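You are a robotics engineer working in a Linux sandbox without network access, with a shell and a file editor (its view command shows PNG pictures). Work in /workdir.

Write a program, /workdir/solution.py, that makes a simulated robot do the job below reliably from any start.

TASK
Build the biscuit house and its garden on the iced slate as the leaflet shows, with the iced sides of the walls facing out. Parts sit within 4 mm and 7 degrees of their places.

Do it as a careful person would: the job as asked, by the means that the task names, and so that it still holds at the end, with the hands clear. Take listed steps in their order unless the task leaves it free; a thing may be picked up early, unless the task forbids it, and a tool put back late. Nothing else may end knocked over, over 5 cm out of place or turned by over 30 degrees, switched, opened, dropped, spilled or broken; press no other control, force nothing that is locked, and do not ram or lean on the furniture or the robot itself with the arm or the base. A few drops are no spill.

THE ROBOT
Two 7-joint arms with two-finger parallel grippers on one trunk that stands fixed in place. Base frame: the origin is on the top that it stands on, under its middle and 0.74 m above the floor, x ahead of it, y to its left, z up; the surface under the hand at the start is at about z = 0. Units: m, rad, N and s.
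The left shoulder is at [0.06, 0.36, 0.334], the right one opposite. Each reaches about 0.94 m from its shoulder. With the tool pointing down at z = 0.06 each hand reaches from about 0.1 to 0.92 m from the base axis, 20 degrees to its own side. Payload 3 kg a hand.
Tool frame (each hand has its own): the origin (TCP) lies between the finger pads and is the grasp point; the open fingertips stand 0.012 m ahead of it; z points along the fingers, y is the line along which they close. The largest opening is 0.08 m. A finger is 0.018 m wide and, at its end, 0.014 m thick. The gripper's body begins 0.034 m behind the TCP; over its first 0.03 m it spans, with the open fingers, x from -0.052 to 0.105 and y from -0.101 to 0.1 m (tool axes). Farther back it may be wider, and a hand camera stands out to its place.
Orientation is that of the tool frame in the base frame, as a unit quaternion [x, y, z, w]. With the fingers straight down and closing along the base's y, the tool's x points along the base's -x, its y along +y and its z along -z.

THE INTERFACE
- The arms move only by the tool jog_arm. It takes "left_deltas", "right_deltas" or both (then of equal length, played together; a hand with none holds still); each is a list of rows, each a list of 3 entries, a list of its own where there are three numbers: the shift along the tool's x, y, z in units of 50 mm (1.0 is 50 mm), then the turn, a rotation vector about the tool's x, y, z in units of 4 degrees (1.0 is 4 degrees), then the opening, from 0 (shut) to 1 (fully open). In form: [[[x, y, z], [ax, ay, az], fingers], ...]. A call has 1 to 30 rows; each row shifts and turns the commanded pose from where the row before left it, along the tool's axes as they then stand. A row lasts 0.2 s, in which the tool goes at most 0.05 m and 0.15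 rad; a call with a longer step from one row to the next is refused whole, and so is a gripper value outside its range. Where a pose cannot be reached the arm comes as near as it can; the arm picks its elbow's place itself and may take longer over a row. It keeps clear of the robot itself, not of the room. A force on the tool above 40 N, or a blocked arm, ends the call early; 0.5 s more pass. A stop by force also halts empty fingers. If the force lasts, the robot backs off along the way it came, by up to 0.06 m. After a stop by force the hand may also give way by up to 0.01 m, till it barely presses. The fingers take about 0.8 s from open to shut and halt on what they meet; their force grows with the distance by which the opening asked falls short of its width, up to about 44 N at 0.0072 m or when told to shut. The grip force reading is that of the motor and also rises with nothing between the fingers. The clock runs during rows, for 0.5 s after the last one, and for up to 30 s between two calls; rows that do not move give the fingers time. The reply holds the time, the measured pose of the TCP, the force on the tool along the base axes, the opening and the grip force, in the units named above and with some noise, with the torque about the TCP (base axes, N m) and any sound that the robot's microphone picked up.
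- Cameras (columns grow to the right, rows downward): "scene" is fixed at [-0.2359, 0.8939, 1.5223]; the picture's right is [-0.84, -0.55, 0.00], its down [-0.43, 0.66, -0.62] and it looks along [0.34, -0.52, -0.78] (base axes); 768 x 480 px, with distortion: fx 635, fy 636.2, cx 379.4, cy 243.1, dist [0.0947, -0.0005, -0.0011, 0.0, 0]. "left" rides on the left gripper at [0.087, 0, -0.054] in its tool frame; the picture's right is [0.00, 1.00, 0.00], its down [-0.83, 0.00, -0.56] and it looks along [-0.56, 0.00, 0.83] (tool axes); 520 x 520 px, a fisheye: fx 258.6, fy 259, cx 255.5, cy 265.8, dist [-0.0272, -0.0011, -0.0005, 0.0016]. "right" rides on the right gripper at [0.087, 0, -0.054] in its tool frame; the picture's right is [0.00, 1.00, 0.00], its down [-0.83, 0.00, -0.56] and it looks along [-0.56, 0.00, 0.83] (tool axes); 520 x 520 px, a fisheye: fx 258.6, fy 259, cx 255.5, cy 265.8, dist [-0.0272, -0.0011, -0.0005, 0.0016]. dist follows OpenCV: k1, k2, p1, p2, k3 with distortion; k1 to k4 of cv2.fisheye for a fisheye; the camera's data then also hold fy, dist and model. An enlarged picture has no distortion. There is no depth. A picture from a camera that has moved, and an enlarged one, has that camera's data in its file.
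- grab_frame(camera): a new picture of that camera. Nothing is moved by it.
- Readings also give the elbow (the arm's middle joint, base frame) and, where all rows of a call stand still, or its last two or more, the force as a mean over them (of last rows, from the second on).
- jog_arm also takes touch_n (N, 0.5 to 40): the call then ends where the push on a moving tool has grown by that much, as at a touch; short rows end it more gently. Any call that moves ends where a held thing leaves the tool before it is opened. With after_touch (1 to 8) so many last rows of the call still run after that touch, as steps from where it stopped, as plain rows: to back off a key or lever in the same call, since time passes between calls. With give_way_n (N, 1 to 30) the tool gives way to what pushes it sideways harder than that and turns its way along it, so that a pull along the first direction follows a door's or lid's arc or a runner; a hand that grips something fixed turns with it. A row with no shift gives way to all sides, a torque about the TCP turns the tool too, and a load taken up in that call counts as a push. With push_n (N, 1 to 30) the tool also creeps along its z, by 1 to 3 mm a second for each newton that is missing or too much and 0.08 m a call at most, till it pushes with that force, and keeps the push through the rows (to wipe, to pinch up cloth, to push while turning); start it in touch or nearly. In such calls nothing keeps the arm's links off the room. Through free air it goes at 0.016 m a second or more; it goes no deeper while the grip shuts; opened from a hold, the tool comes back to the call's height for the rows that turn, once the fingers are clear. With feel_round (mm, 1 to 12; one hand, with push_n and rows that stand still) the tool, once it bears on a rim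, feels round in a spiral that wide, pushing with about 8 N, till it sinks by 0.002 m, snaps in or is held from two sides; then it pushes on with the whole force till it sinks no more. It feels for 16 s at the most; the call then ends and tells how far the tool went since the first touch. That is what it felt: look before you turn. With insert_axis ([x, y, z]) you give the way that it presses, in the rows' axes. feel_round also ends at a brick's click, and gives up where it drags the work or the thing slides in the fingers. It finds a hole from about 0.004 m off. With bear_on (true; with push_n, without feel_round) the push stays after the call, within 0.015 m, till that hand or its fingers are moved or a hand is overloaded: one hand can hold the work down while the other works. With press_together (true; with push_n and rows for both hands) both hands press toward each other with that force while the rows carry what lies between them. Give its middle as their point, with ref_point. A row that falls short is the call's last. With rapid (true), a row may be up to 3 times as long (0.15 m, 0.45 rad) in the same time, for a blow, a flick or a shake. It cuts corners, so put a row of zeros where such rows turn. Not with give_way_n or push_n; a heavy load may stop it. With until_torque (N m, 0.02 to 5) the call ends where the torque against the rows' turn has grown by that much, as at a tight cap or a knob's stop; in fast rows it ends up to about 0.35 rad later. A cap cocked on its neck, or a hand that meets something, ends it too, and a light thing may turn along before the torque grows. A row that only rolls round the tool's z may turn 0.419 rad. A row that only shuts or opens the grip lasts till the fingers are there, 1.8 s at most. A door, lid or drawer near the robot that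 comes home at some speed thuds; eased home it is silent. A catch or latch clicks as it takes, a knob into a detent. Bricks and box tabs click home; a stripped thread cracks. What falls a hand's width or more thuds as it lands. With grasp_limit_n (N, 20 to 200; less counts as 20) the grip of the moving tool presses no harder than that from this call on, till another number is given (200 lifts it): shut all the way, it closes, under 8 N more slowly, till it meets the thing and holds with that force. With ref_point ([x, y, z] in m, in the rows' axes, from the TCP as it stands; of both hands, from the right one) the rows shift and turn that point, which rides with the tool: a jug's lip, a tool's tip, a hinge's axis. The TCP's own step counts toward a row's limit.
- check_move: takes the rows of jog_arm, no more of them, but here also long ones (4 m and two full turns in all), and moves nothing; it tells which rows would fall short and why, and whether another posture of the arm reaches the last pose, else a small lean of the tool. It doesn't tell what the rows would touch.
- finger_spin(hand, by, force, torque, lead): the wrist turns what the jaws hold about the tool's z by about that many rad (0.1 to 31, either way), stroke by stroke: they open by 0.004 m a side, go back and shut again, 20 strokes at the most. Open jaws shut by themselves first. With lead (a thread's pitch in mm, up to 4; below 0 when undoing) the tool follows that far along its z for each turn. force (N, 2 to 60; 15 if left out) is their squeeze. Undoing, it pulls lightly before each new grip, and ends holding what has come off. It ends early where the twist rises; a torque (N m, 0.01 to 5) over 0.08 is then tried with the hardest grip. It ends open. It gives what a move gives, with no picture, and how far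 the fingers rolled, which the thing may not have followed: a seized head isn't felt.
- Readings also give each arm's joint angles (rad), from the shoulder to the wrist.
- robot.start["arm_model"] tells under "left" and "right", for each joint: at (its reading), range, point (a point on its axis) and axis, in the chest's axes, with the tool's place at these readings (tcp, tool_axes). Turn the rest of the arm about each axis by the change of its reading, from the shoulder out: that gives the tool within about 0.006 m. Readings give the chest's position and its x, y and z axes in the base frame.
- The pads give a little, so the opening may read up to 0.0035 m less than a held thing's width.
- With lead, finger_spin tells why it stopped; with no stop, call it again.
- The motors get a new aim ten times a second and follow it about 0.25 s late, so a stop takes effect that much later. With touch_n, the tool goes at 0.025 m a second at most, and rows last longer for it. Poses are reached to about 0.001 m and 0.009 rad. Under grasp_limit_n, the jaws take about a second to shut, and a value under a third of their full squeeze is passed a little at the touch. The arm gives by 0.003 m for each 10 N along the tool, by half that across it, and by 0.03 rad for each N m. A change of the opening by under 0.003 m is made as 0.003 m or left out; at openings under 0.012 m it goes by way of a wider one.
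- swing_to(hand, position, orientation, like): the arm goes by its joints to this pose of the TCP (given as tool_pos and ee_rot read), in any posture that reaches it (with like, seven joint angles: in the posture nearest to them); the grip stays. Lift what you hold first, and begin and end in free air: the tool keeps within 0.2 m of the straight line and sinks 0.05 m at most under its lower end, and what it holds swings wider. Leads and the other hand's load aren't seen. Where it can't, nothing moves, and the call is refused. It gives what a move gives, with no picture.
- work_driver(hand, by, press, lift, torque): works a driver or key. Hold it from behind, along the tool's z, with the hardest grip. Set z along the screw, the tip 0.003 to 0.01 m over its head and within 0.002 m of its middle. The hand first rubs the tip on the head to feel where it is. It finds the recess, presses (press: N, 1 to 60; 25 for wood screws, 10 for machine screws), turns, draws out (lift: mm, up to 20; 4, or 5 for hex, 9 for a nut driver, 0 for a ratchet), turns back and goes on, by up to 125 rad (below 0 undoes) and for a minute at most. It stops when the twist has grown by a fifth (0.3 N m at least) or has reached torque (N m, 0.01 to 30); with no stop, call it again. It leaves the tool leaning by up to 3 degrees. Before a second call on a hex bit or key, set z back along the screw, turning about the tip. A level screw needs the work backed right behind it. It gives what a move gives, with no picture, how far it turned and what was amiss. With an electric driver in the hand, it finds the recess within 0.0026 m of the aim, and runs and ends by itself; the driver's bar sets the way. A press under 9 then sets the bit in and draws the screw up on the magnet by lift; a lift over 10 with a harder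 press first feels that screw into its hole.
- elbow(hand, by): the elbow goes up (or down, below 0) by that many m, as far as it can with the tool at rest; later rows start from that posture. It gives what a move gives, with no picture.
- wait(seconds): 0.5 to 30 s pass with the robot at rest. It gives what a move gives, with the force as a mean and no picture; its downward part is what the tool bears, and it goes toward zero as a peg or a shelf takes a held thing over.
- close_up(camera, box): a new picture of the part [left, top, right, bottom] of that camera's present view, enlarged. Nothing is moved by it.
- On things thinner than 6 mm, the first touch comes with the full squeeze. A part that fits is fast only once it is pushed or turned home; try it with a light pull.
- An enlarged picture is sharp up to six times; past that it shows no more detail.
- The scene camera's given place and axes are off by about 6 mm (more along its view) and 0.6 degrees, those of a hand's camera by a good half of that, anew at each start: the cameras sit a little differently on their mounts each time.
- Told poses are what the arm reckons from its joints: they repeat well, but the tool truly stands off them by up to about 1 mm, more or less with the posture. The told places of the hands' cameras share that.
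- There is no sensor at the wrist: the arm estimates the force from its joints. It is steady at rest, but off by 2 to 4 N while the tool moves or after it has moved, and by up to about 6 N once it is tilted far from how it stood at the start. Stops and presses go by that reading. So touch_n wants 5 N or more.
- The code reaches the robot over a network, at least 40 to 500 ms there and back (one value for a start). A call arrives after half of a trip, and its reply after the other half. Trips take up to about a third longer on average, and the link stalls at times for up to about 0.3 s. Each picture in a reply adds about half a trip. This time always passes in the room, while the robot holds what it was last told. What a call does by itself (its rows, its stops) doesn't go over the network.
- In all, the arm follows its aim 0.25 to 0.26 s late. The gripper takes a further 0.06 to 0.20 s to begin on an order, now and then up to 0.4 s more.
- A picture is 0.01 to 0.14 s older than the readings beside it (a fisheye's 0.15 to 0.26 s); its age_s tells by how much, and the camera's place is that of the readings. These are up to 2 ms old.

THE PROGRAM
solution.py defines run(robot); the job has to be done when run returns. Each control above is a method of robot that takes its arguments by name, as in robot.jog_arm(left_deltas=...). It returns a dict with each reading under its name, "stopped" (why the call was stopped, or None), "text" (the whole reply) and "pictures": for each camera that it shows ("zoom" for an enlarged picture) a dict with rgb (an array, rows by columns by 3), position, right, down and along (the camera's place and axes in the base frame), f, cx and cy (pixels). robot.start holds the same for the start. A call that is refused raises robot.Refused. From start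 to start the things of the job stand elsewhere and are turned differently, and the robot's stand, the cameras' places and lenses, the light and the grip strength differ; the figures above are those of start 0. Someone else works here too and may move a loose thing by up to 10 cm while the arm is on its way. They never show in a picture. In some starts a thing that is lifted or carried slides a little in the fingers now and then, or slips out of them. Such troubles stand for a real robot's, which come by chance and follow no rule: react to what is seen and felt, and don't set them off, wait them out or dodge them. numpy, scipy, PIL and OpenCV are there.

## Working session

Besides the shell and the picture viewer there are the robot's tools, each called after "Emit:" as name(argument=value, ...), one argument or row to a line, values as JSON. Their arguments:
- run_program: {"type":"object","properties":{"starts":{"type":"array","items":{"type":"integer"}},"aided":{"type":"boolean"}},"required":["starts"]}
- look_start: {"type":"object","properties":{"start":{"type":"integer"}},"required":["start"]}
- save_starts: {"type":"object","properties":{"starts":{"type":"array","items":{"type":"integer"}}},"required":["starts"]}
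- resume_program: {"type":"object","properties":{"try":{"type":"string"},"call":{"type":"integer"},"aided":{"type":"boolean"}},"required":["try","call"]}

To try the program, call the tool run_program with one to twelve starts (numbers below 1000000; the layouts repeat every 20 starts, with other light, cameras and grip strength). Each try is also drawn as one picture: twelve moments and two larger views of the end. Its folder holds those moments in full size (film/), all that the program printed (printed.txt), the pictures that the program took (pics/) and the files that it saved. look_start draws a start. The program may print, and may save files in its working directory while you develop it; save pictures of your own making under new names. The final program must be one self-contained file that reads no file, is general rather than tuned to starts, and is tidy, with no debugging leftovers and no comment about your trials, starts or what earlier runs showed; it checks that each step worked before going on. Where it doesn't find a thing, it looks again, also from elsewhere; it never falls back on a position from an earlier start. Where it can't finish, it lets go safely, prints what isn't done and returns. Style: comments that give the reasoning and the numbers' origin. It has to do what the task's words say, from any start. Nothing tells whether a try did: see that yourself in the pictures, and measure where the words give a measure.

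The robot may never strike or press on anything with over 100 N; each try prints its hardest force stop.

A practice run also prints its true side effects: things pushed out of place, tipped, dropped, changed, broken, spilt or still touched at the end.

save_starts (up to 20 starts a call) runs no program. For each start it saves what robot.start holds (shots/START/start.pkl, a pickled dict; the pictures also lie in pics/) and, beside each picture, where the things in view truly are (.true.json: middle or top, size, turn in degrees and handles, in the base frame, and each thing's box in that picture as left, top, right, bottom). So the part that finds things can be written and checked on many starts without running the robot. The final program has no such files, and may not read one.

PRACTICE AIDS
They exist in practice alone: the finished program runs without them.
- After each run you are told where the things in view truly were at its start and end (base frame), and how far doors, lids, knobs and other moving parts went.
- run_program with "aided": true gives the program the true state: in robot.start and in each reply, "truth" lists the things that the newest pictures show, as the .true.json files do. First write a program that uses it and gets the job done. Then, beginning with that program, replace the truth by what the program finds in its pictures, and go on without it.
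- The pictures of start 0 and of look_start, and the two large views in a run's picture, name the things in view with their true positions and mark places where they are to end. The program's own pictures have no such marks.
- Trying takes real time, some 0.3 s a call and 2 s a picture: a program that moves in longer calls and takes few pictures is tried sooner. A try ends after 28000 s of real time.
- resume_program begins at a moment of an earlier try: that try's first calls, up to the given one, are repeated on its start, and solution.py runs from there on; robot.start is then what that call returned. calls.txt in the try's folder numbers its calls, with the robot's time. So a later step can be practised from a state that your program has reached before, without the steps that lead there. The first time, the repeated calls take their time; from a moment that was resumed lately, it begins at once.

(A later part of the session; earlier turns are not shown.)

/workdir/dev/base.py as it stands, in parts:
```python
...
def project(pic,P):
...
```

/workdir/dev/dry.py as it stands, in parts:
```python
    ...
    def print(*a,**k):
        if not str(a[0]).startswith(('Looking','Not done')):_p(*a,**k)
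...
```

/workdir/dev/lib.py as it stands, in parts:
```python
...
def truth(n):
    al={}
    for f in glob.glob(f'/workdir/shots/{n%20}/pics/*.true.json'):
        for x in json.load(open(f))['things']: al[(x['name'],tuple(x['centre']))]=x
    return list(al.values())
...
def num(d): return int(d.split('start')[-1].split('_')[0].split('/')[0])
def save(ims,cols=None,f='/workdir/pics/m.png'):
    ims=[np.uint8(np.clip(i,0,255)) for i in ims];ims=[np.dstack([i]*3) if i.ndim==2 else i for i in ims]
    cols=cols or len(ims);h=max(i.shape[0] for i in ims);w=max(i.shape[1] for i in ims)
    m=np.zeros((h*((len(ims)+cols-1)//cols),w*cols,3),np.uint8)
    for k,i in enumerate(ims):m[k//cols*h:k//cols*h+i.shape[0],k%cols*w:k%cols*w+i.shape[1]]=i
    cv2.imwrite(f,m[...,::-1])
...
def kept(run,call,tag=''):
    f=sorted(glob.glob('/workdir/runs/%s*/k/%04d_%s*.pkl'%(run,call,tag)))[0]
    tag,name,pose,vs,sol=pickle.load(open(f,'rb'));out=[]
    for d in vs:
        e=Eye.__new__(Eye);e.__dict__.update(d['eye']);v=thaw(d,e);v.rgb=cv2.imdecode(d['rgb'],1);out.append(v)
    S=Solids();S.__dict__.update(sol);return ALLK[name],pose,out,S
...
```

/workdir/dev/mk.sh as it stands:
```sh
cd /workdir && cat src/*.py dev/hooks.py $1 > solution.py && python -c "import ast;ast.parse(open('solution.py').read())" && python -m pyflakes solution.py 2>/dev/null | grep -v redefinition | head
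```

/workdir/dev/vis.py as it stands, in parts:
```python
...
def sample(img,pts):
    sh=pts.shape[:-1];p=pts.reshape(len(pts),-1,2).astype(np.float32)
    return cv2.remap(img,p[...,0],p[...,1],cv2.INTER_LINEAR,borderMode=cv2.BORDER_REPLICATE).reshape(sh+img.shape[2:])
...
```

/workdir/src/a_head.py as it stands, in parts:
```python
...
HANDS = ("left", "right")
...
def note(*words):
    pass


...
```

```bash
cd /workdir; for s in 61 63; do grep -n -E "PLAN (mer|waf)|confirm (mer|waf)|X first|!!|stopped" runs/027_start$s/log.txt | grep -v "joints allow" | cut -c1-150 | head -12; done; n=$(grep "PLAN mer" runs/027_start61/log.txt | awk '{print $1}'); awk -v n=$n '$1>=n&&$1<=n+22' runs/027_start61/trace.txt | sed -E 's/\[[^]]*\] (\[[^]]*\]|None) (0\.0)/ \2/' | cut -c1-130; ls runs/027_start61/pics | tail -45 | grep png | tr '\n' ' '
```

```text
131: 231 PLAN wafer roll left [-57.2 0.0 18.5 169.1 -0.0 61.6]
132: 234  confirm wafer roll 0.76 0.97 [-0.0 -0.5 0.1 -0.0 -0.2 -0.1]
133: 240 X first ([37.0, 0.0, 46.0], 11, [0.014, 0.12, 0.014])
144: 335 PLAN meringue tip right [1.2 0.0 16.4 0.0 -160.0 0.0]
145: 339  confirm meringue tip 0.6 0.78 [-0.1 0.4 0.1 0.1 -0.1 1.5]
146: 348 X first None
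131: 231 PLAN meringue tip left [0.0 -0.0 14.0 176.5 35.1 -0.0]
132: 237  confirm meringue tip 0.66 0.83 [-0.5 -0.8 0.1 -0.4 0.3 -0.8]
133: 243    !! jog_arm left stopped in row 3 (left hand): the held thing left the tool; the commanded pose is now the measured one F [-0.2, -0.1, 0.0]
134: 245 X first None
145: 346 PLAN wafer roll left [57.2 0.0 18.5 -0.0 -140.0 -0.0]
146: 351  confirm wafer roll 0.81 0.99 [-0.2 0.2 -0.0 0.0 0.1 0.1]
147: 357 X first ([37.0, -1.0, 47.0], 11, [0.014, 0.12, 0.014])
335 428.4 610 jog_arm left [258.0 237.8 94.9 -104.5 -103.7 -37.9]  0.0299 [-0.1, -1.9, -0.7] []
336 442.6 632 jog_arm right [421.5 -264.6 240.2 63.5 -153.4 8.5]  0.0306 [0.3, -0.2, 0.3] []
337 444.1 633 swing_to right [330.8 -349.8 240.1 -4.7 -160.0 -0.5]  0.0306 [1.2, 0.2, 1.5] []
338 445.9 634 jog_arm right [330.4 -348.1 86.3 -4.9 -160.0 -1.6]  0.0306 [-1.1, 0.4, 2.7] []
339 445.9 635 close_up right [330.4 -348.1 86.3 -4.9 -160.0 -1.6]  0.0306 None 
340 447.2 636 jog_arm right [330.3 -349.2 51.2 -4.2 -159.8 -0.0]  0.0306 [-0.2, -1.2, 1.1] []
341 447.9 637 jog_arm right [330.2 -348.0 51.3 -4.9 -159.7 -1.0]  0.0306 [-0.6, -2.1, 0.3] []
342 448.7 637 jog_arm right [331.2 -349.2 51.4 -4.9 -160.1 -1.1]  0.0306 [-0.4, -0.9, 0.5] []
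343 449.5 638 jog_arm right [331.2 -349.1 51.4 -4.9 -160.1 -1.1]  0.0306 [-0.4, -1.1, 0.2] []
344 451.5 639 jog_arm right [329.4 -348.5 26.1 -4.5 -159.7 -0.3]  0.0306 [0.1, -1.0, 1.8] []
345 452.3 640 jog_arm right [329.3 -348.5 26.2 -4.5 -159.7 -0.3]  0.0306 [0.3, -1.1, 1.9] []
346 454.1 642 jog_arm right [329.4 -348.5 26.2 -4.5 -159.7 -0.3]  0.0196 [0.1, -1.0, 1.6] []
347 455.2 643 wait right [329.4 -348.5 26.2 -4.5 -159.8 -0.5]  0.0196 [0.1, -1.0, 1.8] []
348 455.2 644 grab_frame right [329.4 -348.5 26.2 -4.5 -159.8 -0.5]  0.0196 None 
349 456.7 645 jog_arm right [329.1 -348.5 29.9 -4.5 -159.7 -0.3]  0.0196 [0.1, 0.9, -0.1] []
350 456.7 646 grab_frame right [329.1 -348.5 29.9 -4.5 -159.7 -0.3]  0.0196 None 
351 458.2 647 jog_arm right [330.0 -348.5 30.4 -4.5 -159.7 -0.3]  0.0196 [-0.1, 0.0, 2.3] []
352 458.2 647 grab_frame right [330.0 -348.5 30.4 -4.5 -159.7 -0.3]  0.0196 None 
353 459.9 649 jog_arm right [329.8 -348.5 26.1 -4.5 -159.7 -0.3]  0.0196 [0.2, -0.7, 1.7] []
354 460.9 649 jog_arm right [329.9 -348.5 26.1 -4.5 -159.7 -0.3]  0.0306 [0.0, -0.7, 1.7] []
355 462.5 651 jog_arm right [329.9 -348.5 26.1 -4.5 -159.7 -0.3]  0.0196 [0.1, -0.7, 1.7] []
356 463.6 652 wait right [329.9 -348.5 26.1 -4.5 -159.7 -0.3]  0.0196 [0.0, -0.8, 1.5] []
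357 465.2 653 jog_arm right [328.9 -348.7 30.4 -4.5 -159.7 -0.3]  0.0196 [0.6, -0.5, 1.3] []
367_left.png 376_zoom.png 385_right.png 387_right.png 389_right.png 395_right.png 398_right.png 406_right.png 408_right.png 417_right.png 419_right.png 429_right.png 431_right.png 440_right.png 442_right.png 451_right.png 453_right.png 462_right.png 464_right.png 471_right.png 473_right.png 483_right.png 485_right.png 
```

```bash
cd /workdir; ls runs/027_start63/pics | grep png | tail -46 | tr '\n' ' '; cat > /tmp/a.py <<'E'
import sys;sys.path.insert(0,'/workdir/dev')
from lib import *
def c(f):
    im=cv2.imread(f)[...,::-1]
    if 'zoom' not in f: im=im[300:480,166:346]
    return cv2.resize(im,(300,300),interpolation=cv2.INTER_CUBIC)[::-1,::-1]
a=sorted(glob.glob('/workdir/runs/027_start61/pics/*.png'))[-22:]
b=sorted(glob.glob('/workdir/runs/027_start63/pics/*.png'))[-44:]
save([c(a[i]) for i in (0,1,2,3,21)]+[c(b[i]) for i in (0,1,2,4,21)]+[c(b[22+i]) for i in (0,1,2,4,21)],5)
E
python /tmp/a.py
```

```text
157_zoom.png 261_right.png 268_zoom.png 277_left.png 279_left.png 281_left.png 288_left.png 290_left.png 300_left.png 302_left.png 310_left.png 312_left.png 320_left.png 322_left.png 331_left.png 333_left.png 343_left.png 345_left.png 351_left.png 353_left.png 363_left.png 365_left.png 374_left.png 376_left.png 388_zoom.png 394_left.png 396_left.png 398_left.png 405_left.png 407_left.png 416_left.png 418_left.png 425_left.png 428_left.png 437_left.png 439_left.png 445_left.png 447_left.png 457_left.png 459_left.png 466_left.png 468_left.png 474_left.png 476_left.png 484_left.png 486_left.png 
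```

View /workdir/pics/m.png

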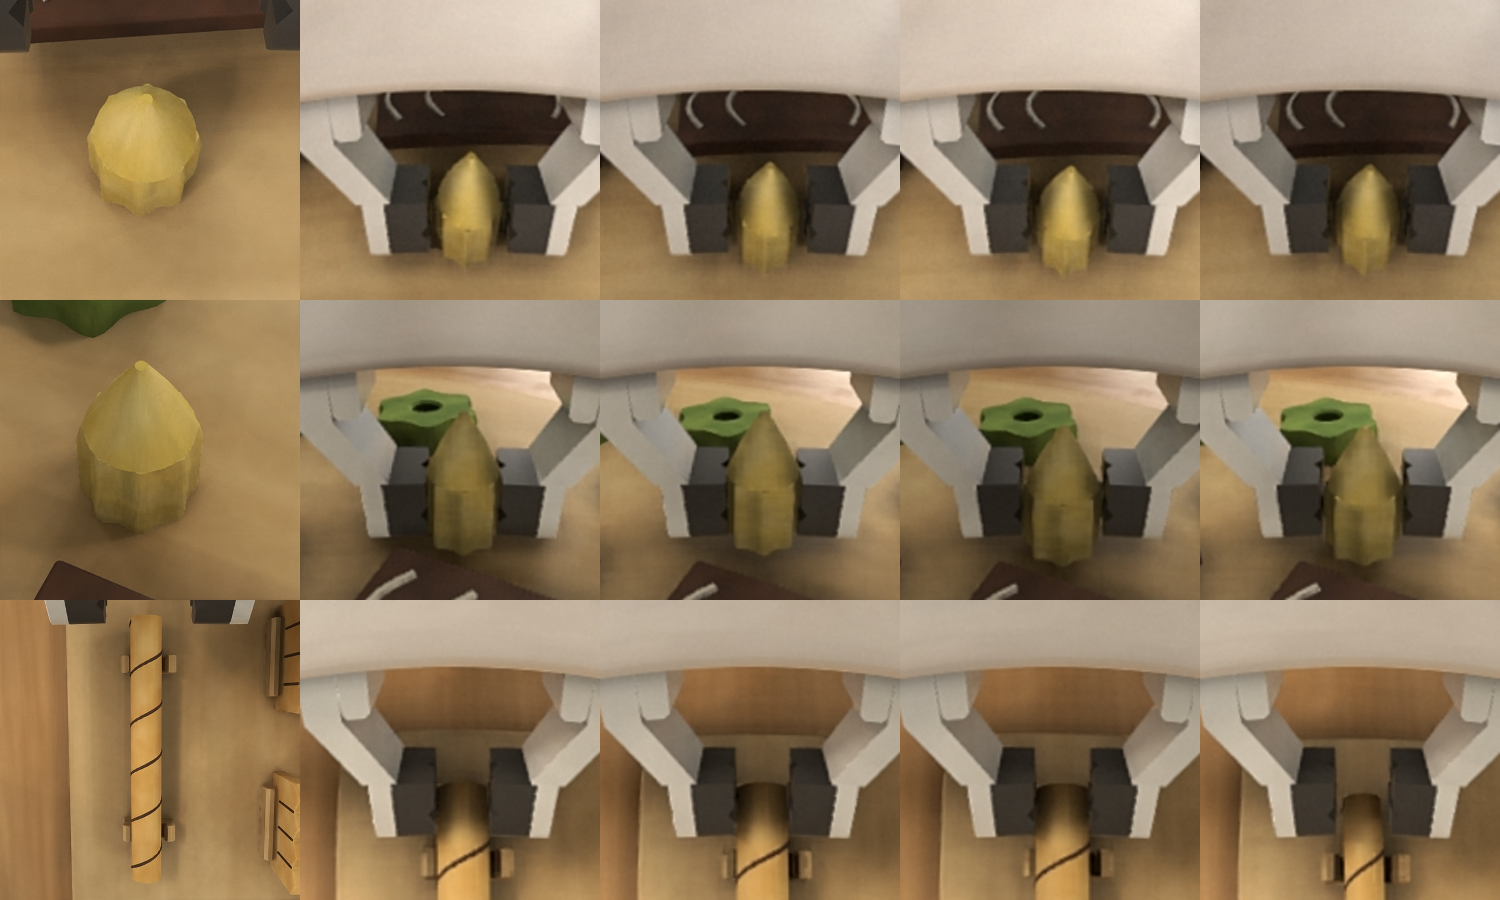

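```bash
cd /workdir; cat > /tmp/a.py <<'E'
import sys;sys.path.insert(0,'/workdir/dev')
from lib import *
for n in range(20):
    print(n,[ (x['size'],x['yaw'],x['tilt']) for x in truth(n) if x['name']=='meringue tip'],end='; ')
ims=[]
for f in sorted(glob.glob('/workdir/runs/02[137]*/k/*confirm_meringuetip.pkl'))[::2][:12]:
    run=f.split('/')[3];c=int(f.split('/')[-1][:4])
    k,T,vs,S=kept(run,c,'confirm');v=vs[0]
    # rectify at shoulder height
    g=np.stack(np.meshgrid(np.linspace(-.016,.016,330),np.linspace(.016,-.016,330),[0.0165]),-1)[:,:,0]+T[:3,3]
    im=sample(v.rgb,v.project(g)).copy()
    y=[x['yaw'] for x in truth(num(run)) if x['name']=='meringue tip']
    cv2.putText(im,run+' '+str(y),(5,15),0,.5,(255,255,255))
    ims.append(im)
save(ims,4)
E
python /tmp/a.py; grep -h "  pinch" runs/02[13]_start*/log.txt | awk '$4>0.016{printf "%s/%.1f/%s/%s  ",$3*1000,$4*1000,$5,$6}'
```

```text
0 []; 1 []; 2 [([0.02, 0.02, 0.033], -161.0, 0)]; 3 []; 4 [([0.02, 0.02, 0.033], 149.0, 0)]; 5 []; 6 []; 7 []; 8 []; 9 []; 10 []; 11 [([0.02, 0.02, 0.033], -149.0, 89)]; 12 []; 13 [([0.02, 0.02, 0.033], -175.0, 0)]; 14 []; 15 [([0.02, 0.02, 0.033], -60.0, 0)]; 16 [([0.02, 0.02, 0.033], 1.0, 0)]; 17 []; 18 []; 19 []; 1.3/18.1/7.8/  1.3/18.6/0.0/  2/17.6/0.0/  2.7/17.6/0.1/  1.3/18.4/0.0/  2/17.4/0.1/  2.7/17.4/0.0/  1.3/18.1/0.0/  2/18.1/0.1/  2.7/17.2/0.1/  0.8/18.9/0.8/0.6  1/19.2/0.2/0.7  1.2/19.2/0.6/0.5  1.4/18.9/2.1/2.1  0.8/19.6/1.7/1.5  0.8/19.5/2.6/2.6  0.8/19.2/0.2/0.1  1/19.2/0.1/0.1  1.2/19.2/0.0/0.0  1.4/18.5/1.9/2.1  0.8/19.6/0.0/0.0  1/18.5/0.0/0.0  1.2/18.5/0.0/0.1  1.4/18.5/0.0/0.1  1.6/18.5/0.1/0.0  2.4/17.5/0.2/0.0  3.4/16.4/0.1/0.1  0.8/19.2/0.0/0.0  1/19.2/0.0/0.1  1.2/19.2/0.0/0.0  1.4/18.5/1.7/2.1  0.8/19.0/1.6/1.0  1/19.2/1.4/0.7  1.2/19.2/0.9/0.4  1.4/19.0/2.5/2.3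  0.8/19.4/0.0/0.0  1/19.1/1.4/1.1  1.2/19.1/0.7/0.1  1.4/18.7/1.9/1.6  0.8/19.6/0.1/0.1  1/18.5/0.1/0.0  1.2/18.5/0.1/0.0  1.4/18.5/0.1/0.3  1.6/18.5/0.1/0.1  2.4/17.5/0.1/0.1  3.4/16.4/0.1/0.0  0.8/19.2/0.1/0.1  1/19.2/0.1/0.1  1.2/18.5/0.0/0.0  1.4/18.5/0.0/0.0  1.6/18.5/0.0/0.1  2.4/17.5/0.1/0.1  3.4/16.4/0.1/0.0  0.8/19.2/0.1/0.1  1/19.2/0.1/0.0  1.2/19.2/0.0/0.1  1.4/18.2/0.1/0.0  1.6/18.2/0.2/0.0  2.4/17.1/0.0/0.1  3.4/16.4/0.1/0.0  0.8/19.2/0.0/0.0  1/19.2/0.0/0.2  1.2/18.5/0.0/0.1  1.4/18.5/0.0/0.0  1.6/18.5/0.0/0.0  2.4/17.5/0.1/0.1  3.4/16.4/0.1/0.1  0.8/19.2/0.1/0.0  1/19.2/0.0/0.1  1.2/19.2/0.2/0.0  1.4/18.2/0.0/0.2  1.6/18.2/0.1/0.0  2.4/17.1/0.1/0.2  3.4/16.4/0.1/0.1  
```

View /workdir/pics/m.png

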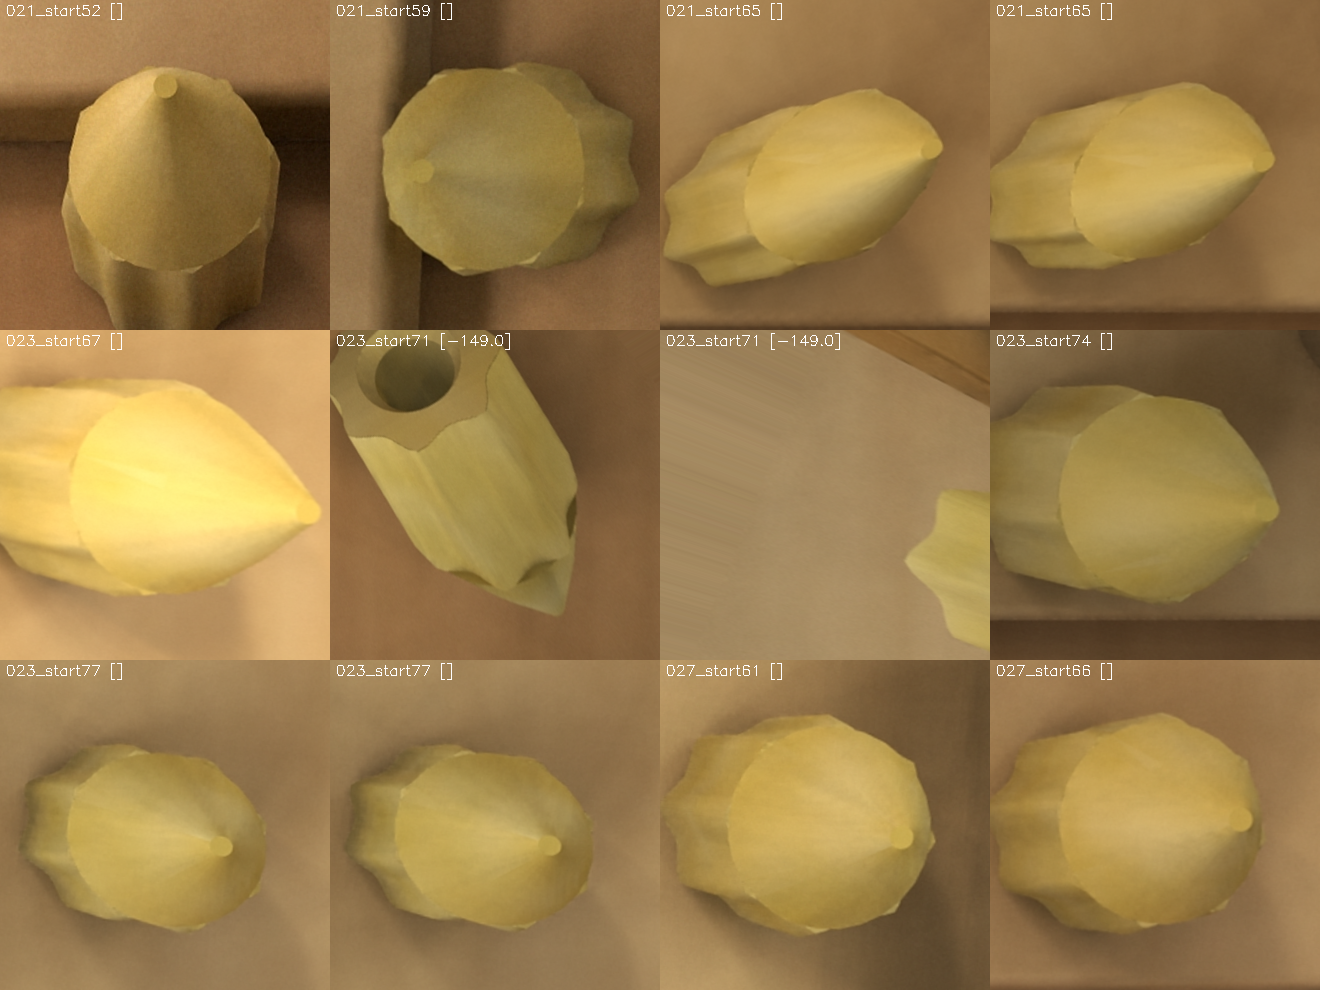

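```bash
cd /workdir; grep -h " X " runs/02[2456]_start*/log.txt | awk '{print $3}' | sort | uniq -c; for r in 022 024 025 026; do grep -h " X " runs/${r}_start43/log.txt | sed -n '1p;70p'; done; grep -n "note('X'" dev/p[5-8].py | cut -c1-260; grep -h " X rigid" runs/022_start*/log.txt | awk '{printf "%s:%s>%s=%s/%s,%s,%s\n",$4,$5,$6,$7,$8,$10,$12}' | sort -t'>' -k2 -n | awk -F'[>=]' '$2<17.4' | head -120 | paste - - - - -
```

```text
    180 rigid
    573 roll
    530 snow
    391 tip
  78 X rigid 1 23.0 18.19 18.1 0.1 18.1 0.0 18.1 0.0 1.00
 362 X roll 1 18.1 12.84 13.2 0.6 13.2 0.5 13.2 0.6 1.00
  79 X snow 200 -0.7 30.0 20.40 20.0 0.1 1.3 -0.7 -
 263 X tip 20 0.0 23.8 19.04 18.9 0.1 1.4 -0.2 -
  79 X snow 4 -0.7 23.0 19.37 19.7 3.2 1.4 -0.7 -
 217 X snow 4 1.4 25.9 17.72 18.9 8.0 2.1 0.5 -
  75 X tip 4 -0.7 25.9 17.60 14.0 31.8 1.6 -0.7 S
dev/p5.py:15:        note('X',name,n,'%.1f'%(1000*a[h+'_finger_gap']),'%.2f'%(1000*(w-s)),g(b),g(c),g(e),'%.2f'%(b['clock']-a['clock']))
dev/p6.py:16:        note('X',name,lim,'%.1f'%(1000*(y()-y0)),'%.1f'%(1000*a[h+'_finger_gap']),'%.2f'%(1000*w-s),g(b),'%.1f'%(b['clock']-a['clock']),'%.1f'%(1000*y()),'S' if b['stopped'] else '-')
dev/p7.py:18:        note('X',name,mode,'%.1f'%(1000*(y()-y0)),'%.1f'%(1000*a[h+'_finger_gap']),'%.2f'%(1000*w-s),g(b),'%.1f'%(b['clock']-a['clock']),'%.1f'%(1000*y()),'S' if b['stopped'] else '-')
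dev/p8.py:18:        note('X',name,mode,'%.1f'%(1000*(y()-y0)),'%.1f'%(1000*a[h+'_finger_gap']),'%.2f'%(1000*w-s),g(b),'%.1f'%(b['clock']-a['clock']),'%.1f'%(1000*y()),'S' if b['stopped'] else '-')
1:20.2>15.81=16.2/0.1,0.1,0.0	1:20.3>15.81=16.1/2.4,2.5,1.6	1:21.3>15.81=16.8/8.5,8.3,7.9	4:23.5>15.84=17.0/5.6,5.5,5.3	1:19.4>15.88=16.3/3.3,3.3,3.0
1:24.5>15.88=16.2/0.0,0.0,0.2	4:19.8>15.88=16.2/1.7,1.3,1.9	1:20.5>15.91=17.0/6.8,5.7,6.4	1:21.2>15.91=16.2/0.1,0.0,0.1	4:20.5>15.92=17.0/4.5,4.4,4.4
1:21.2>15.93=16.2/0.0,0.1,0.0	1:20.9>15.94=16.2/0.6,0.8,0.7	1:24.3>15.94=17.0/3.6,4.0,3.6	4:24.5>15.94=16.2/0.0,0.1,0.1	4:24.5>15.94=16.2/0.1,0.1,0.0
4:24.5>15.96=16.2/0.1,0.1,0.0	1:21.0>15.97=16.4/11.5,4.2,3.8	1:21.3>15.99=16.4/0.1,0.0,0.1	1:21.3>15.99=16.4/1.3,0.7,0.5	1:20.4>16.03=17.0/6.6,5.9,6.7
1:24.0>16.06=17.0/3.8,3.9,4.4	1:20.3>16.07=17.1/6.4,6.3,5.9	1:21.1>16.07=17.0/4.8,4.6,4.2	1:21.3>16.09=16.4/0.3,0.0,0.2	4:24.3>16.10=17.0/3.7,3.4,3.8
4:24.1>16.12=15.4/29.8,29.6,29.6	1:20.2>16.16=17.0/4.4,3.7,4.4	1:21.4>16.16=16.6/0.9,0.2,0.8	1:24.1>16.16=16.2/0.1,0.2,0.3	1:20.5>16.17=17.3/3.5,2.7,3.1
1:24.1>16.17=17.1/3.2,3.0,3.7	4:24.5>16.17=16.2/0.1,0.1,0.1	1:21.3>16.19=17.0/3.9,4.2,3.4	1:24.1>16.19=16.4/1.3,1.3,1.0	4:18.5>16.22=16.1/1.9,2.6,2.5
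1:18.4>16.23=15.8/2.7,3.4,2.8	4:18.5>16.25=17.0/5.4,5.7,5.5	4:24.5>16.25=16.2/0.1,0.0,0.1	1:24.7>16.29=16.6/0.1,0.2,0.0	4:24.3>16.30=17.3/2.9,2.8,3.4
1:20.2>16.32=16.2/0.1,0.0,0.1	1:21.1>16.32=17.3/3.6,3.8,3.7	4:21.1>16.33=17.3/4.3,3.5,4.4	4:19.2>16.38=16.4/0.0,0.0,0.1	1:18.2>16.39=16.1/2.4,3.0,2.5
1:21.3>16.39=17.0/3.7,4.2,4.1	1:21.2>16.41=16.2/0.2,0.1,0.1	1:20.5>16.42=17.6/4.1,4.6,4.4	1:21.2>16.42=16.2/0.1,0.0,0.0	4:20.2>16.43=17.3/3.8,3.2,3.3
1:24.2>16.46=17.3/3.6,3.1,3.0	1:20.2>16.47=16.2/0.0,0.1,0.0	1:21.1>16.47=17.3/3.2,3.7,3.4	1:21.2>16.50=16.2/0.3,0.7,0.2	4:19.9>16.50=15.7/25.0,25.0,25.0
4:21.2>16.51=16.2/0.1,0.0,0.1	1:21.3>16.52=16.4/0.1,0.1,0.0	1:20.4>16.53=17.3/3.0,2.9,2.4	1:24.5>16.56=16.2/0.0,0.1,0.0	4:21.0>16.59=16.4/0.0,0.6,1.1
4:21.3>16.66=17.1/2.5,2.1,2.4	1:24.5>16.68=16.2/0.0,0.1,0.0	1:20.2>16.72=16.2/0.1,0.0,0.1	1:19.9>16.73=15.7/24.2,23.8,23.9	1:25.2>16.75=17.1/0.1,0.0,0.1
1:20.5>16.77=17.3/3.0,3.1,3.2	1:21.2>16.77=16.2/0.0,0.0,0.0	1:24.5>16.77=16.2/0.0,0.1,0.2	1:20.5>16.78=17.3/2.9,3.1,3.2	1:25.2>16.78=17.1/0.0,0.1,0.2
1:20.6>16.82=16.4/29.7,2.2,2.7	4:24.3>16.82=17.3/3.3,2.5,2.7	4:21.1>16.83=17.3/1.2,1.7,1.5	1:22.0>16.85=17.1/0.3,0.9,1.3	1:24.5>16.85=17.3/2.2,2.6,2.1
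4:21.3>16.85=17.3/3.2,3.2,3.0	4:22.4>16.88=17.1/0.0,0.0,0.0	1:25.2>16.89=17.3/0.0,0.0,0.1	4:22.3>16.90=17.3/0.1,0.0,0.0	1:22.3>16.91=17.3/2.5,2.4,2.7
1:24.3>16.91=17.3/2.9,2.6,2.5	1:22.1>16.92=15.8/31.4,30.4,30.2	4:20.2>16.92=17.3/0.0,0.0,0.0	4:25.4>16.92=17.3/0.6,0.1,0.3	1:22.0>16.95=17.1/0.1,0.0,0.1
1:25.1>16.95=17.3/0.6,0.7,0.5	4:20.4>16.95=17.3/0.1,0.0,0.1	1:20.0>16.96=17.3/1.4,0.9,0.9	1:22.0>16.98=17.1/0.0,0.2,0.1	4:19.9>17.00=17.1/0.0,0.0,0.1
4:20.2>17.02=17.3/0.0,0.0,0.1	4:24.8>17.03=17.1/1.1,1.6,1.3	1:22.1>17.04=17.3/0.2,1.0,0.2	1:20.2>17.05=17.3/0.0,0.1,0.0	1:21.6>17.07=16.6/0.0,0.1,0.1
1:21.4>17.09=17.3/0.4,0.3,0.4	1:25.4>17.09=17.3/0.0,0.1,0.4	1:25.6>17.14=16.6/36.2,31.4,30.7	1:21.1>17.16=17.3/0.8,0.4,1.0	1:20.2>17.17=17.3/0.0,0.0,0.1
4:25.2>17.20=17.3/0.2,1.0,0.4	1:25.2>17.21=17.3/0.0,0.1,0.1	4:25.7>17.22=17.5/0.0,0.0,0.0	1:22.0>17.24=17.1/0.0,0.1,0.1	1:22.3>17.24=17.3/0.0,0.1,0.0
1:21.1>17.25=17.3/0.9,0.7,1.2	4:20.6>17.25=17.5/0.0,0.1,0.1	4:25.2>17.25=17.3/0.9,0.7,0.9	4:25.4>17.25=17.3/0.0,0.1,0.0	4:22.4>17.26=17.3/0.0,0.0,0.1
4:25.4>17.27=17.3/0.2,0.1,0.2	1:21.1>17.29=17.3/0.9,0.9,0.0	1:20.5>17.31=17.3/0.2,0.1,0.0	1:22.0>17.32=17.5/0.7,0.5,0.7	1:25.2>17.37=17.3/0.8,0.4,0.5
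```

```bash
cd /workdir; cat > dev/p10.py <<'E'

def run(robot):
    for h in HANDS:
        def go(o,n=1):
            r=robot.jog_arm(**{h+'_deltas':[[[0,0,0],[0,0,0],o/80]]*n},grasp_limit_n=200);return 1000*r[h+'_finger_gap']
        for wide in (24,19.4,80):
            out=[]
            for a in np.arange(12.6,14.9,0.15):
                w=go(wide);out.append('%.1f'%go(a))
            note(h,wide,'%.1f'%w,' '.join(out))
        go(0);out=[]
        for a in np.arange(12.6,14.9,0.15):
            w=go(a+10);out.append('%.1f'%go(a))
        note(h,'after0 +10',' '.join(out));out=[]
        for a in np.arange(18.6,20.9,0.15):
            w=go(a-4);out.append('%.1f'%go(a))
        note(h,'opening',' '.join(out));go(30)
        note(h,'creep',' '.join('%.1f'%go(a) for a in np.arange(26,18,-0.4)))
E
sh dev/mk.sh dev/p10.py
```

```text
(no output)
```

Emit:
run_program(
  starts=[61,77],
  aided=true,
)

```text
start 61: the program ran to its end; ended at 394 s after 364 calls; force stops 0; side effects: none; picture: runs/028_start61/film.png
truly, at the start (base frame, m): iced slate middle [0.332, -0.046, 0.014], turned -100.0 degrees; door gable middle [0.395, 0.302, 0.054], turned -90.0 degrees; biscuit wall middle [0.395, 0.173, 0.036], turned -90.0 degrees; biscuit roof middle [0.42, -0.265, 0.031], turned -90.0 degrees; biscuit fence middle [0.325, 0.338, 0.026], turned -90.0 degrees; round window gable middle [0.46, 0.302, 0.054], turned -90.0 degrees; biscuit wall middle [0.46, 0.173, 0.036], turned -90.0 degrees; biscuit roof middle [0.42, -0.36, 0.031], turned -90.0 degrees; biscuit fence middle [0.325, 0.258, 0.026], turned -90.0 degrees; wafer roll middle [0.259, 0.295, 0.024], turned 0.0 degrees; sugar snowman middle [0.16, 0.254, 0.024], turned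 111.0 degrees; chocolate stick middle [0.46, -0.445, 0.046], turned -90.0 degrees; large star biscuit middle [0.395, -0.449, 0.016], turned -169.0 degrees; medium star biscuit middle [0.238, -0.528, 0.006], turned 179.0 degrees; small star biscuit middle [0.258, -0.34, 0.016], turned 176.0 degrees; tiny star biscuit middle [0.28, -0.45, 0.016], turned -90.0 degrees
truly, at the end (base frame, m): iced slate middle [0.332, -0.046, 0.014], turned -100.0 degrees; door gable middle [0.395, 0.302, 0.054], turned -90.0 degrees; biscuit wall middle [0.395, 0.173, 0.036], turned -90.0 degrees; biscuit roof middle [0.42, -0.265, 0.031], turned -90.0 degrees; biscuit fence middle [0.325, 0.338, 0.026], turned -90.0 degrees; round window gable middle [0.46, 0.302, 0.054], turned -90.0 degrees; biscuit wall middle [0.46, 0.173, 0.036], turned -90.0 degrees; biscuit roof middle [0.42, -0.36, 0.031], turned -90.0 degrees; biscuit fence middle [0.325, 0.258, 0.026], turned -90.0 degrees; wafer roll middle [0.259, 0.295, 0.024], turned 0.0 degrees; sugar snowman middle [0.16, 0.254, 0.024], turned 111.0 degrees; chocolate stick middle [0.46, -0.445, 0.046], turned -90.0 degrees; large star biscuit middle [0.395, -0.449, 0.016], turned -169.0 degrees; medium star biscuit middle [0.238, -0.528, 0.006], turned 179.0 degrees; small star biscuit middle [0.258, -0.34, 0.016], turned 176.0 degrees; tiny star biscuit middle [0.28, -0.45, 0.016], turned -90.0 degrees

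start 77: the program ran to its end; ended at 378 s after 364 calls; force stops 0; side effects: none; picture: runs/028_start77/film.png
truly, at the start (base frame, m): iced slate middle [0.281, -0.042, 0.014], turned -168.0 degrees; door gable middle [0.345, 0.302, 0.054], turned -90.0 degrees; biscuit wall middle [0.345, 0.173, 0.036], turned -90.0 degrees; biscuit roof middle [0.37, -0.265, 0.031], turned -90.0 degrees; biscuit fence middle [0.275, 0.338, 0.026], turned -90.0 degrees; round window gable middle [0.41, 0.302, 0.054], turned -90.0 degrees; biscuit wall middle [0.41, 0.173, 0.036], turned -90.0 degrees; biscuit roof middle [0.37, -0.36, 0.031], turned -90.0 degrees; biscuit fence middle [0.275, 0.258, 0.026], turned -90.0 degrees; wafer roll middle [0.209, 0.295, 0.024], turned 0.0 degrees; sugar snowman middle [0.153, 0.225, 0.024], turned 91.0 degrees; chocolate stick middle [0.41, -0.445, 0.046], turned -90.0 degrees; large star biscuit middle [0.233, -0.23, 0.016], turned -114.0 degrees; medium star biscuit middle [0.23, -0.393, 0.016], turned -90.0 degrees; small star biscuit middle [0.23, -0.332, 0.016], turned -90.0 degrees; tiny star biscuit middle [0.23, -0.45, 0.016], turned -90.0 degrees
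truly, at the end (base frame, m): iced slate middle [0.281, -0.042, 0.014], turned -168.0 degrees; door gable middle [0.345, 0.302, 0.054], turned -90.0 degrees; biscuit wall middle [0.345, 0.173, 0.036], turned -90.0 degrees; biscuit roof middle [0.37, -0.265, 0.031], turned -90.0 degrees; biscuit fence middle [0.275, 0.338, 0.026], turned -90.0 degrees; round window gable middle [0.41, 0.302, 0.054], turned -90.0 degrees; biscuit wall middle [0.41, 0.173, 0.036], turned -90.0 degrees; biscuit roof middle [0.37, -0.36, 0.031], turned -90.0 degrees; biscuit fence middle [0.275, 0.258, 0.026], turned -90.0 degrees; wafer roll middle [0.209, 0.295, 0.024], turned 0.0 degrees; sugar snowman middle [0.153, 0.225, 0.024], turned 91.0 degrees; chocolate stick middle [0.41, -0.445, 0.046], turned -90.0 degrees; large star biscuit middle [0.233, -0.23, 0.016], turned -114.0 degrees; medium star biscuit middle [0.23, -0.393, 0.016], turned -90.0 degrees; small star biscuit middle [0.23, -0.332, 0.016], turned -90.0 degrees; tiny star biscuit middle [0.23, -0.45, 0.016], turned -90.0 degrees
```

```bash
cd /workdir; python -c "
import numpy as np;print(' '*20,' '.join('%.2f'%a for a in np.arange(12.6,14.9,.15)))"; cat runs/028_start*/log.txt
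```

```text
                     12.60 12.75 12.90 13.05 13.20 13.35 13.50 13.65 13.80 13.95 14.10 14.25 14.40 14.55 14.70 14.85
   0 left 24 24.2 12.2 12.2 13.1 13.1 13.1 13.1 13.1 13.1 14.3 14.3 14.3 14.3 14.3 14.3 14.3 15.2
   0 left 19.4 19.1 12.2 12.2 13.1 13.1 13.1 13.1 13.1 13.1 14.3 14.3 14.3 14.3 14.3 14.3 14.3 15.2
   0 left 80 80.0 12.6 12.6 12.6 13.1 13.6 13.1 13.8 13.8 13.3 13.8 13.6 13.8 14.5 14.3 15.0 15.0
   0 left after0 +10 13.1 13.1 13.1 13.1 13.1 13.1 14.0 14.0 14.0 14.0 14.0 14.0 14.0 15.0 15.0 15.0
   0 left opening 19.1 19.1 19.1 19.1 19.1 19.1 20.0 20.0 20.0 20.0 20.0 20.0 20.0 20.9 20.9 20.9
   0 left creep 26.0 26.0 26.0 26.0 26.0 23.0 23.0 23.0 23.0 23.0 23.0 23.0 20.0 20.0 20.0 20.0 20.0 20.0 20.0 20.0
   0 right 24 23.9 12.9 12.9 12.9 12.9 12.9 12.9 13.8 13.8 13.8 13.8 13.8 13.8 13.8 15.0 15.0 15.0
   0 right 19.4 18.9 12.9 12.9 12.9 12.9 12.9 12.9 13.8 13.8 13.8 13.8 13.8 13.8 13.8 15.0 15.0 15.0
   0 right 80 79.8 12.9 12.9 12.6 13.3 12.9 13.1 13.8 14.5 13.8 14.0 13.6 14.0 14.5 15.0 14.3 15.2
   0 right after0 +10 13.1 13.1 13.1 13.1 13.1 13.1 14.0 14.0 14.0 14.0 14.0 14.0 14.0 15.0 15.0 15.0
   0 right opening 19.1 19.1 19.1 19.1 19.1 19.1 20.0 20.0 20.0 20.0 20.0 20.0 20.0 20.9 20.9 20.9
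   0 right creep 26.0 26.0 26.0 26.0 26.0 23.0 23.0 23.0 23.0 23.0 23.0 23.0 20.0 20.0 20.0 20.0 20.0 20.0 20.0 20.0
   0 left 24 23.4 12.6 12.6 12.6 13.6 13.6 13.6 13.6 13.6 13.6 13.6 14.3 14.3 14.3 14.3 14.3 14.3
   0 left 19.4 19.6 12.6 12.6 12.6 13.6 13.6 13.6 13.6 13.6 13.6 13.6 14.3 14.3 14.3 14.3 14.3 14.3
   0 left 80 79.8 12.3 13.3 12.9 13.3 13.6 13.3 13.6 13.6 13.6 14.3 14.3 14.3 14.0 15.0 14.3 14.7
   0 left after0 +10 12.9 12.9 12.9 12.9 12.9 12.9 14.0 14.0 14.0 14.0 14.0 14.0 14.0 15.0 15.0 15.0
   0 left opening 18.9 18.9 18.9 18.9 18.9 18.9 19.9 19.9 19.9 19.9 19.9 19.9 19.9 21.0 21.0 21.0
   0 left creep 25.9 25.9 25.9 25.9 25.9 23.1 23.1 23.1 23.1 23.1 23.1 23.1 19.9 19.9 19.9 19.9 19.9 19.9 19.9 19.9
   0 right 24 24.1 12.3 12.3 13.3 13.3 13.3 13.3 13.3 13.3 14.3 14.3 14.3 14.3 14.3 14.3 14.3 15.4
   0 right 19.4 19.2 12.3 12.3 13.3 13.3 13.3 13.3 13.3 13.3 14.3 14.3 14.3 14.3 14.3 14.3 14.3 15.4
   0 right 80 80.1 12.9 12.3 12.6 12.9 12.9 13.3 14.0 13.3 13.6 14.3 14.3 14.7 14.0 14.7 14.3 15.0
   0 right after0 +10 12.9 12.9 12.9 12.9 12.9 12.9 14.0 14.0 14.0 14.0 14.0 14.0 14.0 15.0 15.0 15.0
   0 right opening 18.9 18.9 18.9 18.9 18.9 18.9 19.9 19.9 19.9 19.9 19.9 19.9 19.9 21.0 21.0 21.0
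   0 right creep 25.9 25.9 25.9 25.9 25.9 23.1 23.1 23.1 23.1 23.1 23.1 23.1 19.9 19.9 19.9 19.9 19.9 19.9 19.9 19.9
```

```bash
cd /workdir; grep -h " X snow" runs/02[456]_start*/log.txt | awk '{k=$4==20?"lim":"free"; b=int($7*2)/2; n[k" "b]++; if($9>13)t[k" "b]++; else {f[k" "b]+=$9;m[k" "b]++}} END{for(k in n) printf "%s n=%d grab=%d meanF=%.1f\n",k,n[k],t[k],f[k]/(m[k]+1e-9)}' | sort; grep -h "PLAN wafer" runs/02[013]_start*/log.txt | awk '{print $5,$6,$7,$8,$9,$10,$11,$12}' | paste - - ; for f in runs/02[13]_start*/log.txt; do awk -v f=$f '/PLAN (waf|mer)/{k=$3;s=1} /== FILL/{s=0} s==1&&/  held/{printf "%s %s%s%s; ", k,$6,$8,""; s=0}' $f; done; cat dev/dry.py
```

```text
free 16.5 n=53 grab=3 meanF=10.5
free 17 n=51 grab=0 meanF=8.6
free 17.5 n=64 grab=0 meanF=6.8
free 18 n=71 grab=0 meanF=4.7
free 18.5 n=83 grab=22 meanF=2.6
free 19 n=93 grab=6 meanF=0.9
free 19.5 n=33 grab=0 meanF=0.5
free 20 n=30 grab=0 meanF=0.1
lim 18 n=10 grab=0 meanF=4.9
lim 18.5 n=10 grab=1 meanF=2.6
lim 19 n=12 grab=2 meanF=2.4
lim 19.5 n=6 grab=0 meanF=0.1
lim 20 n=14 grab=0 meanF=0.1
left 2.5 [57.2 -0.0 18.5 -0.0 -140.0 -0.0]	left 2.5 [57.2 0.0 18.5 0.0 -140.0 0.0]
left 2.51 [57.2 0.0 18.5 0.0 -140.0 0.0]	left 2.47 [57.2 0.0 18.5 0.0 -140.0 -0.0]
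left 2.5 [57.2 0.0 18.5 0.0 -140.0 0.0]	left 2.61 [57.2 0.0 18.5 0.0 -140.0 0.0]
right 2.95 [-56.2 -0.0 17.9 0.0 160.0 0.0]	right 3.03 [-56.2 -0.0 17.9 -0.0 160.0 0.0]
right 3.26 [-56.2 0.0 17.9 0.0 160.0 -0.0]	right 3.46 [-56.2 -0.0 17.9 -0.0 160.0 0.0]
left 3.53 [-24.2 -0.0 18.5 169.1 -0.0 61.6]	right 3.53 [-55.6 -0.0 16.9 179.3 -0.0 15.7]
left 4.28 [57.2 0.0 18.5 -0.0 -140.0 0.0]	left 4.89 [-57.7 0.0 18.1 163.1 -0.0 76.1]
left 5.75 [-57.7 -0.0 18.1 163.1 -0.0 76.1]	left 5.82 [-57.7 0.0 18.1 163.1 -0.0 76.1]
left 5.85 [-57.7 -0.0 18.1 163.1 -0.0 76.1]	left 2.47 [57.2 0.0 18.5 0.0 -140.0 0.0]
left 3.15 [57.7 0.0 18.1 0.0 -130.0 0.0]	right 3.8 [-56.2 -0.0 17.9 -0.0 160.0 -0.0]
left 3.56 [-24.2 0.0 18.5 169.1 -0.0 61.6]	left 2.13 [-57.2 -0.0 18.5 169.1 -0.0 61.6]
right 1.56 [-56.2 -0.0 17.9 -0.0 160.0 0.0]	right 2.12 [-56.2 0.0 17.9 0.0 160.0 0.0]
right 1.67 [-56.2 -0.0 17.9 0.0 160.0 0.0]	left 2.79 [57.7 -0.0 18.1 0.0 -130.0 -0.0]
left 2.55 [57.7 0.0 18.1 -0.0 -130.0 0.0]	left 3.05 [57.7 -0.0 18.1 0.0 -130.0 0.0]
right 2.93 [-56.2 0.0 17.9 0.0 160.0 -0.0]	right 3.56 [-55.6 0.0 16.9 179.3 -0.0 15.7]
left 4.33 [57.2 0.0 18.5 0.0 -140.0 0.0]	left 3.13 [-57.7 -0.0 18.1 163.1 -0.0 76.1]
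wafer 0.4),0.95)]; wafer 0.54),0.73)]; wafer 0.56),0.77)]; wafer 0.62),0.98)]; wafer 0.52),0.96)]; meringue 0.63),0.88)]; wafer 0.71),0.77)]; wafer 0.47),0.95)]; wafer 0.01),0.14)]; wafer 0.95),0.94)]; meringue 0.95),0.85)]; wafer 0.48),0.95)]; wafer 0.83),0.77)]; meringue 0.92),0.88)]; wafer 0.77),0.77)]; meringue 0.88),0.82)]; wafer 0.94),0.66)]; meringue 0.97),0.98)]; wafer 0.59),0.87)]; meringue 1.0),0.97)]; wafer 0.6),1.0)]; """Kinematic dry run with perfect vision."""
__name__='x';exec(open('/workdir/dev/t20.py').read())
STAT={};VERB=os.environ.get('V')
def note(*w):
    if w[0] in('no route','TROUBLE','STAGE','DRAG','HANDOVER') or VERB: STAT['log'].append(' '.join(map(str,w)))
    if w[0]=='PLAN' and (w[3]>2.5): STAT['log'].append('%s %s %.1f'%w[1:4])
    if w[0]=='TROUBLE':
        STAT['tr']+=1
        if STAT['tr']>2: raise KeyboardInterrupt
def show(T): return '['+' '.join('%.0f'%v for v in six(T))+']'
def keep(*a):pass
def dcall(self,control,**a):
    b=STAT['b']
    if control=='swing_to':
        q=np.array(a['like']);STAT['sw']+=1;STAT['len']+=np.abs(q-self.joints).max()
        STAT['zmax']=max(STAT['zmax'],self.kinematics.forward(q)[0][0,2,3]);self.joints=q
        self.pose=self.kinematics.forward(q)[0][0]
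    if control=='jog_arm':
        for r in a[self.hand+'_deltas']:
            T=self.pose@shift(*np.array(r[0])*ROW_SHIFT)@turn(np.array(r[1])*ROW_TURN)
            if norm(r[0])+norm(r[1])>0:
                q=self.joints
                for _ in range(5):
                    F=self.kinematics.forward(np.r_[[q],q+1e-5*np.eye(7)])[0];e=lambda A,B:np.r_[B[:3,3]-A[:3,3],.2*rotvec_of(B@inv(A))]
                    J=np.array([e(F[0],f) for f in F[1:]]).T/1e-5;er=e(F[0],T)
                    if norm(er)<1e-4:break
                    q=np.clip(q+J.T@np.linalg.solve(J@J.T+1e-5*np.eye(6),er),self.kinematics.low,self.kinematics.high)
                if norm(er)>.002: STAT['log'].append('!jog unreachable '+self.hand+show(T));break
                self.joints=q
            self.pose=T
        c=clearance(self,self.joints,self.other.bodies())[0];own=self.kinematics.self_clearance(*self.kinematics.forward(self.joints))[0]
        if (c<.015 or own<.025) and not STAT.get('ho'):STAT['log'].append('!near %s %.3f own %.3f'%(self.hand,c,own))
        w=STAT.get('w',0.01) or .01;self.gap=max(self.opening,w-.001);self.squeeze=5*(self.opening<w-.001)
    return {'stopped':None,'text':''}
Arm.call=dcall
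Arm.snap=lambda *a:None
_grip=Builder.grip
def grip(self,plan,*a,**k): STAT['w']=plan.width;return _grip(self,plan,*a,**k)
Builder.grip=grip
Lookout.confirm=lambda *a:True
def gauge(self,arm,is_known=True):
    if not is_known and not self.is_watched: STAT['log'].append('unwatched '+arm.load.kind.name)
    arm.load.pose=arm.pose@inv(arm.grasp)
Lookout.gauge=gauge
Lookout.inspect=Lookout.remeasure=lambda *a:True
Builder.stick_offset=lambda *a:np.eye(4)
def slate_views(self):
    n=sum(self.aim(arm,apply(self.scene.slate,.04*Z),h*arm.side,52,.33) for arm,h in itertools.product(self.free_arms(),(-130,-40,30)[:4-len(self.free_arms())]))
    if n<3:STAT['log'].append('slate views %d'%n)
Lookout.slate_views=slate_views
def survey(self,places,views=None):
    n=sum(len(self.bench_views(a)) for a in self.free_arms())
    if n<14 and not places:STAT['log'].append('bench views %d'%n)
Lookout.survey=survey
def dry(n,b=None):
    b=b or true_builder(n);STAT.update(b=b,log=[],sw=0,len=0,zmax=0,tr=0);t0=time.time()
    try: b.lookout.survey([]);b.build();b.finish()
    except KeyboardInterrupt:pass
    print(n,'done',sum(p.part is not None for p in b.places),'swings',STAT['sw'],'len %.0f zmax %.2f cpu %.0f |'%(STAT['len'],STAT['zmax'],time.time()-t0),('\n' if VERB else '; ').join(STAT['log'])[:9000 if VERB else 700],flush=True)
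if not os.environ.get('LIB'):
    _p=print
    def print(*a,**k):
        if not str(a[0]).startswith(('Looking','Not done')):_p(*a,**k)
    for n in map(int,sys.argv[1:]): dry(n)
```

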